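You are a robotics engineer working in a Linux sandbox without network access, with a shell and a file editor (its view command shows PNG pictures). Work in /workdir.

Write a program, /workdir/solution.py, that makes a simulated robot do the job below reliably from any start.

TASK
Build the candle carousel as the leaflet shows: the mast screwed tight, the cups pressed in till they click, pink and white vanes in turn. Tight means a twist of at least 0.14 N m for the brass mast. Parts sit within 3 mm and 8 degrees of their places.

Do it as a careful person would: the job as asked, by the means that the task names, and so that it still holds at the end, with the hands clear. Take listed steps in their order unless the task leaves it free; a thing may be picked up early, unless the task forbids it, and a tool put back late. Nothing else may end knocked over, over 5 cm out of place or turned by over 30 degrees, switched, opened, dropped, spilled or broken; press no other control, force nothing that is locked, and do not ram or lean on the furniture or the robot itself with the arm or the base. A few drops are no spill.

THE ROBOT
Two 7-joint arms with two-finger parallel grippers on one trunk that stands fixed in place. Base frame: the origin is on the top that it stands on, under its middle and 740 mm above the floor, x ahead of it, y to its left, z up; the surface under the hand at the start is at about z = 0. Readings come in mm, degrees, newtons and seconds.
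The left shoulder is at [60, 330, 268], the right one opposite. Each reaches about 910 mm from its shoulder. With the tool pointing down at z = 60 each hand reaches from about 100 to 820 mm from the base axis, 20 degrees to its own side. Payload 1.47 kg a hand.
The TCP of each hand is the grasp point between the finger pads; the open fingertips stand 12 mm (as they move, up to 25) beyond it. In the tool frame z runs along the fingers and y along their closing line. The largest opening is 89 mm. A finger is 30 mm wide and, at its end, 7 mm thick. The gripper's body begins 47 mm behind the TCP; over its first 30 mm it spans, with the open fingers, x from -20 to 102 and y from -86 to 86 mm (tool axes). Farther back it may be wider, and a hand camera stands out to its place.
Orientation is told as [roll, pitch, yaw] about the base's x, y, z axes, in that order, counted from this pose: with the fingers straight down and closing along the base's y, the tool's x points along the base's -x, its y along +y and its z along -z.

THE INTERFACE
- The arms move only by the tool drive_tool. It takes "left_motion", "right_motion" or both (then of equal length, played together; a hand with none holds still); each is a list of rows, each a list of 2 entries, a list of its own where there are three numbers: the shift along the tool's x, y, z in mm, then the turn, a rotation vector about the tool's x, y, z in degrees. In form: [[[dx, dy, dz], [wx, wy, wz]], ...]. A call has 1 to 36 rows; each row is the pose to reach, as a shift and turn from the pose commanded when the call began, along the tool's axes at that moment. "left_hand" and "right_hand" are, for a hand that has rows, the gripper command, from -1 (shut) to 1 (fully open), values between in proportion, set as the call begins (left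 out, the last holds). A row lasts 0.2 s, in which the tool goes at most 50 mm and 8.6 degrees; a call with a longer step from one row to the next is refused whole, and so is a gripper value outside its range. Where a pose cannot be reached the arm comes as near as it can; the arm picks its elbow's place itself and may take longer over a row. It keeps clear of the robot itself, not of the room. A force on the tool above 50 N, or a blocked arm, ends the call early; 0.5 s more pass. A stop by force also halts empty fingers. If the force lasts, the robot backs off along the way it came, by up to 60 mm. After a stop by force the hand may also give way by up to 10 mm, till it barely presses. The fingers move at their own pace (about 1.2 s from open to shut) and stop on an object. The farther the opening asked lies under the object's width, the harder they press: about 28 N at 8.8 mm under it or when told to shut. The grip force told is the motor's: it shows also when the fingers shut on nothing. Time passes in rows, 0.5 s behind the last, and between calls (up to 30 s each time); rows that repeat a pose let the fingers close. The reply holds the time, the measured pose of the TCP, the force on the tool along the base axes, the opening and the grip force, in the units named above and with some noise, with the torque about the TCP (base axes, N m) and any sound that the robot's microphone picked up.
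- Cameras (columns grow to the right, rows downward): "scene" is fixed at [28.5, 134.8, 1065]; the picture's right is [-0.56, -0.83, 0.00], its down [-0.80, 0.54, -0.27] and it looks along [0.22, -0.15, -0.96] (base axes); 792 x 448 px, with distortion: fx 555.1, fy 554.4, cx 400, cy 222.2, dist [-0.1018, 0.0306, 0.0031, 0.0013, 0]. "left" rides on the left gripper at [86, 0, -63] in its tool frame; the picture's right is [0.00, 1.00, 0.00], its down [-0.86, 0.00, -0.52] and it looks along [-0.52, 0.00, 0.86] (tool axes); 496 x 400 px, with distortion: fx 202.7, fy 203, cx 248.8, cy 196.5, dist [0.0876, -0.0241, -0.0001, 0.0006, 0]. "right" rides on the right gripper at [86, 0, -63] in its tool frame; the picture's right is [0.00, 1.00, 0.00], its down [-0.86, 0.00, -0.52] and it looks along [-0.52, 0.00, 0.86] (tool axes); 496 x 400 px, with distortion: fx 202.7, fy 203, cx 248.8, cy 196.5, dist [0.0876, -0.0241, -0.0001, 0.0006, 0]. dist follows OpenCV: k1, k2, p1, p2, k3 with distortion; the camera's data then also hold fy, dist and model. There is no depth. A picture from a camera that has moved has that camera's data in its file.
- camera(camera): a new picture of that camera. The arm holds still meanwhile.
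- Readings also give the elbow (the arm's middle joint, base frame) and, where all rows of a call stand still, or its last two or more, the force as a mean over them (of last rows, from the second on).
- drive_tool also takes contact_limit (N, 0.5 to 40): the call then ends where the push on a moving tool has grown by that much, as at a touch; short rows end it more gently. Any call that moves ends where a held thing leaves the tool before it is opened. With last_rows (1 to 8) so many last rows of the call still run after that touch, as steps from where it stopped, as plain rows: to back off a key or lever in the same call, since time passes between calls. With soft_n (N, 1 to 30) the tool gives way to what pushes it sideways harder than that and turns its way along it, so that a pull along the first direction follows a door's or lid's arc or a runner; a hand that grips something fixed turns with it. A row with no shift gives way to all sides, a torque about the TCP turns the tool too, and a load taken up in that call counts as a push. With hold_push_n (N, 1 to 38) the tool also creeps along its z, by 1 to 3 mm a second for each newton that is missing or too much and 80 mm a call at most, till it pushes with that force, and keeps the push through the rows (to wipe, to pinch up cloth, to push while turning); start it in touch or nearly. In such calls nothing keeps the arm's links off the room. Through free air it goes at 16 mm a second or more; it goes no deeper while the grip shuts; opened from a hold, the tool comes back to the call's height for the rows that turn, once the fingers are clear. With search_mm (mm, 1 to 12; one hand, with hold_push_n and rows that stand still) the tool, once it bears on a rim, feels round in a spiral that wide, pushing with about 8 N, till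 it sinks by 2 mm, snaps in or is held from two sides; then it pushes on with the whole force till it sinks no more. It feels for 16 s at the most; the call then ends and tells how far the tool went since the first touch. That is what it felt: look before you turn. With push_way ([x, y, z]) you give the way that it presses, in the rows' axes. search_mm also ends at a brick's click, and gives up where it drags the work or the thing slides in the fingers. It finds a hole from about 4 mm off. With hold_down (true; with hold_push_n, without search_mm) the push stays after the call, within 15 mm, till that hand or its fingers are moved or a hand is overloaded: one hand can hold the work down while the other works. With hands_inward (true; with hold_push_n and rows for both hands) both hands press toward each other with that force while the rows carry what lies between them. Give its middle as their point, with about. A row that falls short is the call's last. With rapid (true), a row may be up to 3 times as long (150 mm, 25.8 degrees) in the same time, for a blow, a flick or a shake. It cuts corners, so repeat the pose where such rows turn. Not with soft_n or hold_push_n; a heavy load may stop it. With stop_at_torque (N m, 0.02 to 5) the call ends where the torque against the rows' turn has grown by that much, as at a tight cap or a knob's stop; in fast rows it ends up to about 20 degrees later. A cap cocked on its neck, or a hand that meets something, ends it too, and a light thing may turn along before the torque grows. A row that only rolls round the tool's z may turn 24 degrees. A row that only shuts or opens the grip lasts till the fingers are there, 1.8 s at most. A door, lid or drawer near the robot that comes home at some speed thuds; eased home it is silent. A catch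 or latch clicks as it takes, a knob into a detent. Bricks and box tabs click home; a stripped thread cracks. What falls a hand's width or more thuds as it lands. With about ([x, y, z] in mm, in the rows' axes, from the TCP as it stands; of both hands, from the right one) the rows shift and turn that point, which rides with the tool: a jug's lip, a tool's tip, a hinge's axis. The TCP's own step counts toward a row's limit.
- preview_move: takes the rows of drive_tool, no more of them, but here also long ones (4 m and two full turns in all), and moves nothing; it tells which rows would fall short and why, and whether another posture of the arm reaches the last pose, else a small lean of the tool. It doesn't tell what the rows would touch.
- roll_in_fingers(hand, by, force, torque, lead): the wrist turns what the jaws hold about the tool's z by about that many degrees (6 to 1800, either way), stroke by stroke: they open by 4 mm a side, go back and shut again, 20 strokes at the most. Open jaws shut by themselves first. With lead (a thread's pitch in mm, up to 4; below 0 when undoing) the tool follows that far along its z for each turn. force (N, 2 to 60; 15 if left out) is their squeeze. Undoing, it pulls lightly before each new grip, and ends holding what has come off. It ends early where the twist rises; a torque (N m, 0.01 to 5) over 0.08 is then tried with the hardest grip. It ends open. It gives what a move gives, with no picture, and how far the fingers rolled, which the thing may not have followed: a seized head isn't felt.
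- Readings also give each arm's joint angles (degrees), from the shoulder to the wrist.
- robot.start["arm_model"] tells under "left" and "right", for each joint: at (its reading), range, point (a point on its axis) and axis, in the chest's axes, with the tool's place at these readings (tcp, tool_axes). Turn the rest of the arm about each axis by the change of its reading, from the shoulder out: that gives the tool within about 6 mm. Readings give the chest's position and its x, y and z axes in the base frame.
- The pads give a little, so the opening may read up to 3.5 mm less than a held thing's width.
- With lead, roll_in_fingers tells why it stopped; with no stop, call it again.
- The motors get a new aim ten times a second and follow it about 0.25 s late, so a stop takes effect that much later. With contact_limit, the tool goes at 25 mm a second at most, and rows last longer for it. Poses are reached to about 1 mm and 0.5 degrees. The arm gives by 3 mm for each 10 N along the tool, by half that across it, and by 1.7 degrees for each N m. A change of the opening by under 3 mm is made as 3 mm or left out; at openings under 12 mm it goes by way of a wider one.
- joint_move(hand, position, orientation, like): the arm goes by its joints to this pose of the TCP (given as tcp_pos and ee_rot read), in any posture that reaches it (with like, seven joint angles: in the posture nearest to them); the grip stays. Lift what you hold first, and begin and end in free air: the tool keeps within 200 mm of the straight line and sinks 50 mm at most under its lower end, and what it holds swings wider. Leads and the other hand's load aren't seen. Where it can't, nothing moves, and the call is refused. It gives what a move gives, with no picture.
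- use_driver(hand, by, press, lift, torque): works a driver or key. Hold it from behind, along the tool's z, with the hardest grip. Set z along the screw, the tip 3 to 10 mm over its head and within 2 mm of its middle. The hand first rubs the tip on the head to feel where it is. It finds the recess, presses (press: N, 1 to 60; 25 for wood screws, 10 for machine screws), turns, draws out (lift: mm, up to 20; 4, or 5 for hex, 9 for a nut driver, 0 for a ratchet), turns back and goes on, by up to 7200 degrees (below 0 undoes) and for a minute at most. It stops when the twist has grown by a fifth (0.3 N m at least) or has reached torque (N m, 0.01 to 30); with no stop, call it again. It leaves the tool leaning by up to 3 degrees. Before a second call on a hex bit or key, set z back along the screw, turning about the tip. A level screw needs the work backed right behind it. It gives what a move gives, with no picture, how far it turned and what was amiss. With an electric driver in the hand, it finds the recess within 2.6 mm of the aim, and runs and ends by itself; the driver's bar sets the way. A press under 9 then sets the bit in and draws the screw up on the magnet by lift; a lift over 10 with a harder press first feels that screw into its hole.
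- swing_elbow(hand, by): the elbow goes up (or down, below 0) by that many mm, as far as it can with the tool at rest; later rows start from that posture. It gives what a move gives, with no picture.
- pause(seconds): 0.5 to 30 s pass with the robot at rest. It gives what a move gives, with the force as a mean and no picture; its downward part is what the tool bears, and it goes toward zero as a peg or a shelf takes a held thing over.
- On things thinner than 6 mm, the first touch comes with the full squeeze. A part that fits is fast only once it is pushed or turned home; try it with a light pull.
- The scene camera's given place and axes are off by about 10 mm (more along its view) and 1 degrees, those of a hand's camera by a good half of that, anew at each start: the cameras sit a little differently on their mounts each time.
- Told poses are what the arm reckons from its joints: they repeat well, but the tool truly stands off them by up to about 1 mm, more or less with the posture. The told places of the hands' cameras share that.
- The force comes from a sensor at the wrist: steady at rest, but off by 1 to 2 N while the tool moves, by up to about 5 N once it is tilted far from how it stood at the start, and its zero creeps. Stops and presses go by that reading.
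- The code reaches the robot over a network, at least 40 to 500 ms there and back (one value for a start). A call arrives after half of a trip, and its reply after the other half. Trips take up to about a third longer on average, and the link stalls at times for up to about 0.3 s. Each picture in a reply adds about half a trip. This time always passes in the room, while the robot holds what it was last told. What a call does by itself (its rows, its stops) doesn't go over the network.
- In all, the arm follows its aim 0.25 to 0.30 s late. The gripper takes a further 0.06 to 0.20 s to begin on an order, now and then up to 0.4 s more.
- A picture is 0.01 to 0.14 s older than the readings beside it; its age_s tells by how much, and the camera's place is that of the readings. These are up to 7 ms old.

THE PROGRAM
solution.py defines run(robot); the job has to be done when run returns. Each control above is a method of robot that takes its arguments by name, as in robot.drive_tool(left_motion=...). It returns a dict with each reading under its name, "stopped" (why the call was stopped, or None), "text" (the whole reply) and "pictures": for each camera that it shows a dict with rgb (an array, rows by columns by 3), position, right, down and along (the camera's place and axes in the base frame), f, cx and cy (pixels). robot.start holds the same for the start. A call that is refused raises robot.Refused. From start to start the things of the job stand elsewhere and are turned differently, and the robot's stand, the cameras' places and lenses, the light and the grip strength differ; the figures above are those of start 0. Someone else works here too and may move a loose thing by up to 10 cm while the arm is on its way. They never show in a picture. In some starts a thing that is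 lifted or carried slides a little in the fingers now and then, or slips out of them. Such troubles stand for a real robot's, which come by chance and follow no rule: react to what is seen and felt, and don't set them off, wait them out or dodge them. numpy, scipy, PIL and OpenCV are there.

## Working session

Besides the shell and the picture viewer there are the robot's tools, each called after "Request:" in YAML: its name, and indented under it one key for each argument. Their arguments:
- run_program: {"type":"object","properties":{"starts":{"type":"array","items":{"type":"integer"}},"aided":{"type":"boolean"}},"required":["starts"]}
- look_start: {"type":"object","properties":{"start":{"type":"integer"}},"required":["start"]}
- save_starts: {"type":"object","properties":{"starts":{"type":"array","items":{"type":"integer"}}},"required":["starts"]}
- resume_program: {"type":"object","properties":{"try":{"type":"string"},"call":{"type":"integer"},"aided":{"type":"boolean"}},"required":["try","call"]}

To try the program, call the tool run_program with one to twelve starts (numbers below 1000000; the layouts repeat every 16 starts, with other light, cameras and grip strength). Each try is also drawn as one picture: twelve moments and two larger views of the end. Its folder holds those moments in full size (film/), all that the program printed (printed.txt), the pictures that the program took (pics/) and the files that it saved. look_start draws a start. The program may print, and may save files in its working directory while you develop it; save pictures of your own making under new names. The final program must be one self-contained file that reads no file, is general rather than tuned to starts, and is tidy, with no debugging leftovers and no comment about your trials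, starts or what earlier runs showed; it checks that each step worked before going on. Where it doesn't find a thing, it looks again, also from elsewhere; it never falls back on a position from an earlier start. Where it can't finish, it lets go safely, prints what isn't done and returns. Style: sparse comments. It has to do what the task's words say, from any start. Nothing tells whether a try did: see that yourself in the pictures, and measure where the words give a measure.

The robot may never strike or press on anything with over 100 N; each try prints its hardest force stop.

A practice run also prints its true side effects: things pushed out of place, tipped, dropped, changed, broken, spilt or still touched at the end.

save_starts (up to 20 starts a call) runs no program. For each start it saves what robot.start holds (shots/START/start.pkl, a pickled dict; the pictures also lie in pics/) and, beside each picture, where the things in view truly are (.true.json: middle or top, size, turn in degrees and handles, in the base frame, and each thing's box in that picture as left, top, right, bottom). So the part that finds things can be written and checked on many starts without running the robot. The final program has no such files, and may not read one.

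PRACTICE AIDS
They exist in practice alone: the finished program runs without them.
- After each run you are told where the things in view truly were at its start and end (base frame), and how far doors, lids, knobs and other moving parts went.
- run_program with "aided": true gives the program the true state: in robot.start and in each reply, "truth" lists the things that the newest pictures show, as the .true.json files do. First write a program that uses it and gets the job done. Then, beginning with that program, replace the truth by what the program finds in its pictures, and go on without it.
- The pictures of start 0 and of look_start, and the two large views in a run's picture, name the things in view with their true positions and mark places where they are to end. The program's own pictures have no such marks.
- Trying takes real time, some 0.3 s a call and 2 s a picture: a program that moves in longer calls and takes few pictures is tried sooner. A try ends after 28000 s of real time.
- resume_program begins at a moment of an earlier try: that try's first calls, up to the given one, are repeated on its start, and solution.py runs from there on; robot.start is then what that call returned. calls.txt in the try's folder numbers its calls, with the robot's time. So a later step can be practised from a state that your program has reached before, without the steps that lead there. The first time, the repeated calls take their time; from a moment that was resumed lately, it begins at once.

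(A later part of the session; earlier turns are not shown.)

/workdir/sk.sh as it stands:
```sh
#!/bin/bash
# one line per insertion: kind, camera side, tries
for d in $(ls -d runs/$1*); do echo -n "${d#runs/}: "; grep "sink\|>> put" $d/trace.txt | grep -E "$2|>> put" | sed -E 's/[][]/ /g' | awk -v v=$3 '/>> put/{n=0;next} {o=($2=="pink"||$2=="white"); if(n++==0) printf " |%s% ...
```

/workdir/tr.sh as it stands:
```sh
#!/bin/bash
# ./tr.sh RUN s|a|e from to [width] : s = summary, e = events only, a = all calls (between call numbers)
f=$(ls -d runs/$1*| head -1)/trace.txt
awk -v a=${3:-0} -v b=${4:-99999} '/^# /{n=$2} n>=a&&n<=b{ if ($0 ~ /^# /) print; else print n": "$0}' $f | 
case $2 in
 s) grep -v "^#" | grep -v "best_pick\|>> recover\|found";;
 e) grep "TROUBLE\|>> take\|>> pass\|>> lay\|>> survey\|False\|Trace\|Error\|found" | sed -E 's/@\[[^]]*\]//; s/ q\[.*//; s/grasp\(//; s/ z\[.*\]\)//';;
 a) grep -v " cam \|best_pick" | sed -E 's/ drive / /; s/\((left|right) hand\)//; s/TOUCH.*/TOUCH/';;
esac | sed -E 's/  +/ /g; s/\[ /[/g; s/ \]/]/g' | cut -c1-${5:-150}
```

View /workdir/runs/054_start36/film.png

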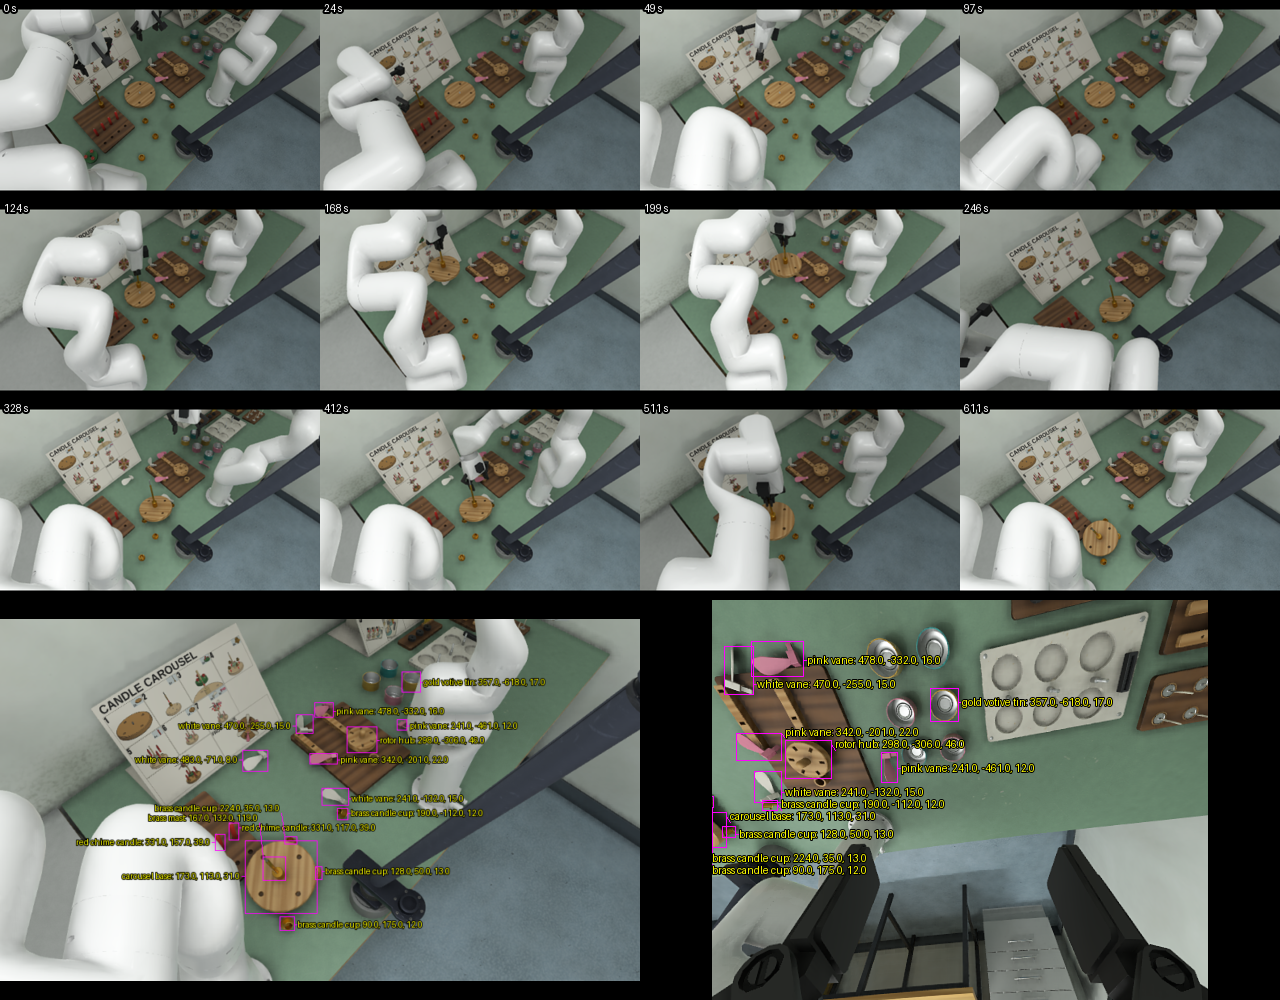

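```bash
cd /workdir && ./tr.sh 054_start36 a 60 92 190; echo; ./sk.sh 053_start22 mast 1; ./tr.sh 053_start22 a 60 80 190
```

```text
# 60 L 2 contact=5 t114 [439.8 126.9 164.9] [0 0 -88] F [-0.2 0.4 0.5] g 18.3
# 61 L 8 contact=4 t116 [439.6 127.4 134.8] [0 0 -88] F [0.2 0.1 0.7] g 18.3
# 62 L 3 left_ha=-1.0 t118 [439.1 127.3 134.5] [0 0 -88] F [0.4 0.5 0.6] g 8.1
# 63 L 7 t120 [440. 127.3 159.5] [0 0 -88] F [0.7 0.2 -1.4] g 8.1
# 64 L 5 t122 [439.8 127. 205.3] [0 0 -88] F [0.4 0.1 -1.1] g 8.1
65: grip [0.1 -0.1 0.] [0. 0. 0.] chg 0.3/0.0 q0.72 TRUE [0.2 0.2 0.4] t0 y-90
65: >> put left choice(0.0 left tilt0 q[52 9 0 121 0 50 112])
# 66 L 8 t124 [357.4 -55.3 200.3] [0 0 -120] F [0.5 -0.1 -1.] g 8.1
67: grip [0.1 -0.5 0.8] [0. 0. -0.] chg 0.8/0.0 q0.76 TRUE [-0.8 -0.2 -0.3] t0 y-122
67: track base@[357.7 -55.2 17.5] t0 y135 q0.93 True TRUE [-0.7 0.2 -0.5] t0 y-90
# 68 L 4 contact=5 t127 [356.9 -54. 175.] [0 0 -120] F [0.2 0.2 -0.8] g 8.1
69: grip [0.1 -0.6 1.4] [0. 0. 0.] chg 0.6/0.0 q0.78 TRUE [-0.4 -0.5 -0.7] t0 y-122
69: track base@[357.6 -55.2 17.5] t0 y135 q0.94 True TRUE [-0.6 0.2 -0.5] t0 y-90
# 70 L 2 contact=5 t128 [357.3 -54.6 167.2] [0 0 -120] F [0.1 0.4 -0.9] g 8.1
70: @@ DROP mast at [357.8 -55.1 125.9] r0
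# 71 L 3 left_ha=-0.55 t130 [357.4 -54.7 167.3] [0 0 -120] F [0.4 0.4 0.4] g 20.0
# 72 L 3 left_ha=-1 t132 [357.3 -54.7 167.1] [0 0 -120] F [0.3 0.4 0.4] g 8.1
# 73 L 2 contact=5 t133 [357.3 -54.7 167.1] [0 0 -120] F [-0.1 1.2 0.6] g 8.1 stopped in row 2 : TOUCH
# 74 L 6 t135 [357.5 -54.8 184.9] [0 0 -120] F [0.2 0.1 -1.4] g 8.1
75: grip [-0.6 -0.7 -11.3] [0. 0. 0.] chg 0.7/0.0 q0.73 TRUE [-1.2 -0.6 -6.8] t0 y-125
75: track base@[357.4 -54.9 17.5] t0 y135 q0.93 True TRUE [-0.4 0.9 -0.5] t0 y-90
# 76 L 2 contact=5 t136 [356.7 -55.6 180.4] [0 0 -120] F [0.3 0.1 -1.1] g 8.1
# 77 L 2 contact=5 t137 [356.1 -55. 177.4] [0 0 -120] F [0.1 0. -1.1] g 8.1
# 78 L 2 contact=5 t138 [356.3 -55.1 176.] [0 0 -120] F [0.1 0.3 -1.1] g 8.1
# 79 L 2 contact=5 t139 [356.1 -54.9 173.1] [0 0 -120] F [0.2 0.1 -0.9] g 8.1
# 80 L 2 contact=5 t140 [357. -55.1 170.5] [0 0 -120] F [0.1 0. -1.2] g 8.1
# 81 L 16 contact=3 t142 [357.2 -54.5 167.1] [0 0 -120] F [0.3 0.5 -2.1] g 8.1 stopped in row 5 : TOUCH
# 82 L 4 hold_pu=6 search_=3 t159 [358. -55. 166.4] [0 0 -119] F [-3.9 -0.4 5.5] g 7.5 the left tool went since the first touch: [0.2, 0.2, -1.0]
# 83 L 6 t161 [360.8 -52.9 181.4] [0 0 -120] F [0.5 0.3 -4.3] g 7.5
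# 84 L 3 t162 [357.2 -54.6 185.] [0 0 -119] F [0.3 0.2 -4.3] g 7.5
85: grip [-0.6 -0.7 -14.4] [0. 0. 0.] chg 3.1/0.0 q0.70 TRUE [-0.9 -0.7 -2.8] t1 y-133
85: track base@[357.4 -54.9 17.5] t0 y135 q0.93 False TRUE [-1.4 -1.1 17.5] t1 y-90
# 86 L 6 t165 [416.8 39.4 276.6] [0 0 -120] F [0.4 0. -3.9] g 7.5
# 88 L 10 t168 [468.9 -59.5 275.6] [0 0 -180] F [0.3 0.3 -4.1] g 7.5
# 90 L 10 t170 [408.5 -153.3 276.3] [0 0 120] F [0.3 0.1 -4.] g 7.5
91: track base@[357.4 -54.9 17.5] t0 y135 q0.93 False 
91: !! TROUBLE in put the carousel is not where it was
91: >> recover
91: ==== step at call 91 mount a mast cpu 32
91: >> put left choice(0.0 left tilt0 q[52 8 0 120 0 53 112])
# 92 L 10 t174 [382.3 -104.3 245.8] [-2 1 178] F [0.3 0.2 -4.] g 7.5

053_start22:  |mas(0,1) 0.5,-0.6,4*
60: track mast@[452.1 223.7 92.] t0 y-4 q0.80 True TRUE [-0.1 -0.7 0.] t0 y-89
# 61 L 4 contact=5 t124 [452.1 224.4 168.9] [0 0 -94] F [0.3 0. 0.4] g 19.2
# 62 L 2 contact=5 t126 [452.3 223.3 166.9] [0 0 -94] F [0.2 0. 0.5] g 19.2
# 63 L 2 contact=5 t127 [451.9 224.3 164.7] [0 0 -94] F [0.2 0. 0.] g 19.2
# 64 L 7 contact=4 t129 [451.8 223.8 134.6] [0 0 -94] F [0. 0.1 -0.2] g 19.2
# 65 L 3 left_ha=-1.0 t131 [452.1 223.9 134.7] [0 0 -94] F [0.1 -0.1 0.] g 8.1
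# 66 L 7 t133 [451.5 223.4 160.1] [0 0 -94] F [0.4 0.2 -1.5] g 8.1
# 67 L 4 t134 [452. 223.4 204.8] [0 0 -94] F [-0.1 0.1 -1.6] g 8.1
68: grip [0.2 -0.2 -0.7] [-0. -0. -0.] chg 0.8/0.0 q0.76 TRUE [-0.2 -0.3 0.7] t0 y-89
68: >> put left choice(0.0 left tilt0 q[45 -3 0 134 0 48 92])
# 69 L 9 t138 [360.4 33.1 201.5] [0 0 -132] F [0.3 0.2 -1.7] g 8.1
70: grip [0.2 0.2 -0.5] [-0. -0. 0.] chg 0.4/0.0 q0.84 TRUE [-0.3 0.1 0.8] t0 y-127
70: track base@[362. 34.1 17.5] t0 y48 q0.90 True TRUE [0. -1.1 -0.5] t0 y-87
# 71 L 4 contact=5 t140 [362.6 34.4 176.2] [0 0 -132] F [0.2 0.1 -1.6] g 8.1
72: grip [0.2 0.2 -0.2] [-0. -0. 0.] chg 0.2/0.0 q0.79 TRUE [-0.3 -0.5 0.8] t0 y-127
72: track base@[362. 34.1 17.5] t0 y48 q0.91 True TRUE [-0. -1.1 -0.5] t0 y-87
# 73 L 2 contact=5 t142 [362.5 34.7 168.7] [0 0 -133] F [0.1 0.3 -1.3] g 8.1
# 74 L 2 contact=5 t143 [362.2 33.6 166.8] [0 0 -132] F [0.3 0.2 -1.4] g 8.1
# 75 L 2 contact=5 t144 [361.9 33.7 164.4] [0 0 -133] F [0.2 0.2 -1.4] g 8.1
# 76 L 2 contact=5 t145 [362.7 34.2 162.1] [0 0 -132] F [0.5 0.1 -1.4] g 8.1
# 77 L 2 contact=5 t146 [362.8 34.5 160.5] [0 0 -132] F [0.3 0.2 -1.7] g 8.1
# 78 L 17 contact=3 t149 [362.1 33.5 148.6] [0 0 -132] F [-0.1 -0.3 0.2] g 8.1 stopped in row 11 : TOUCH
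# 79 L 2 left_ha=-0.64 t150 [361.7 34.2 148.7] [0 0 -133] F [0. 0.2 -0.1] g 16.1
# 80 L 2 contact=5 t152 [362.7 34.7 148.6] [0 0 -133] F [0.2 0.3 0.1] g 16.1
```

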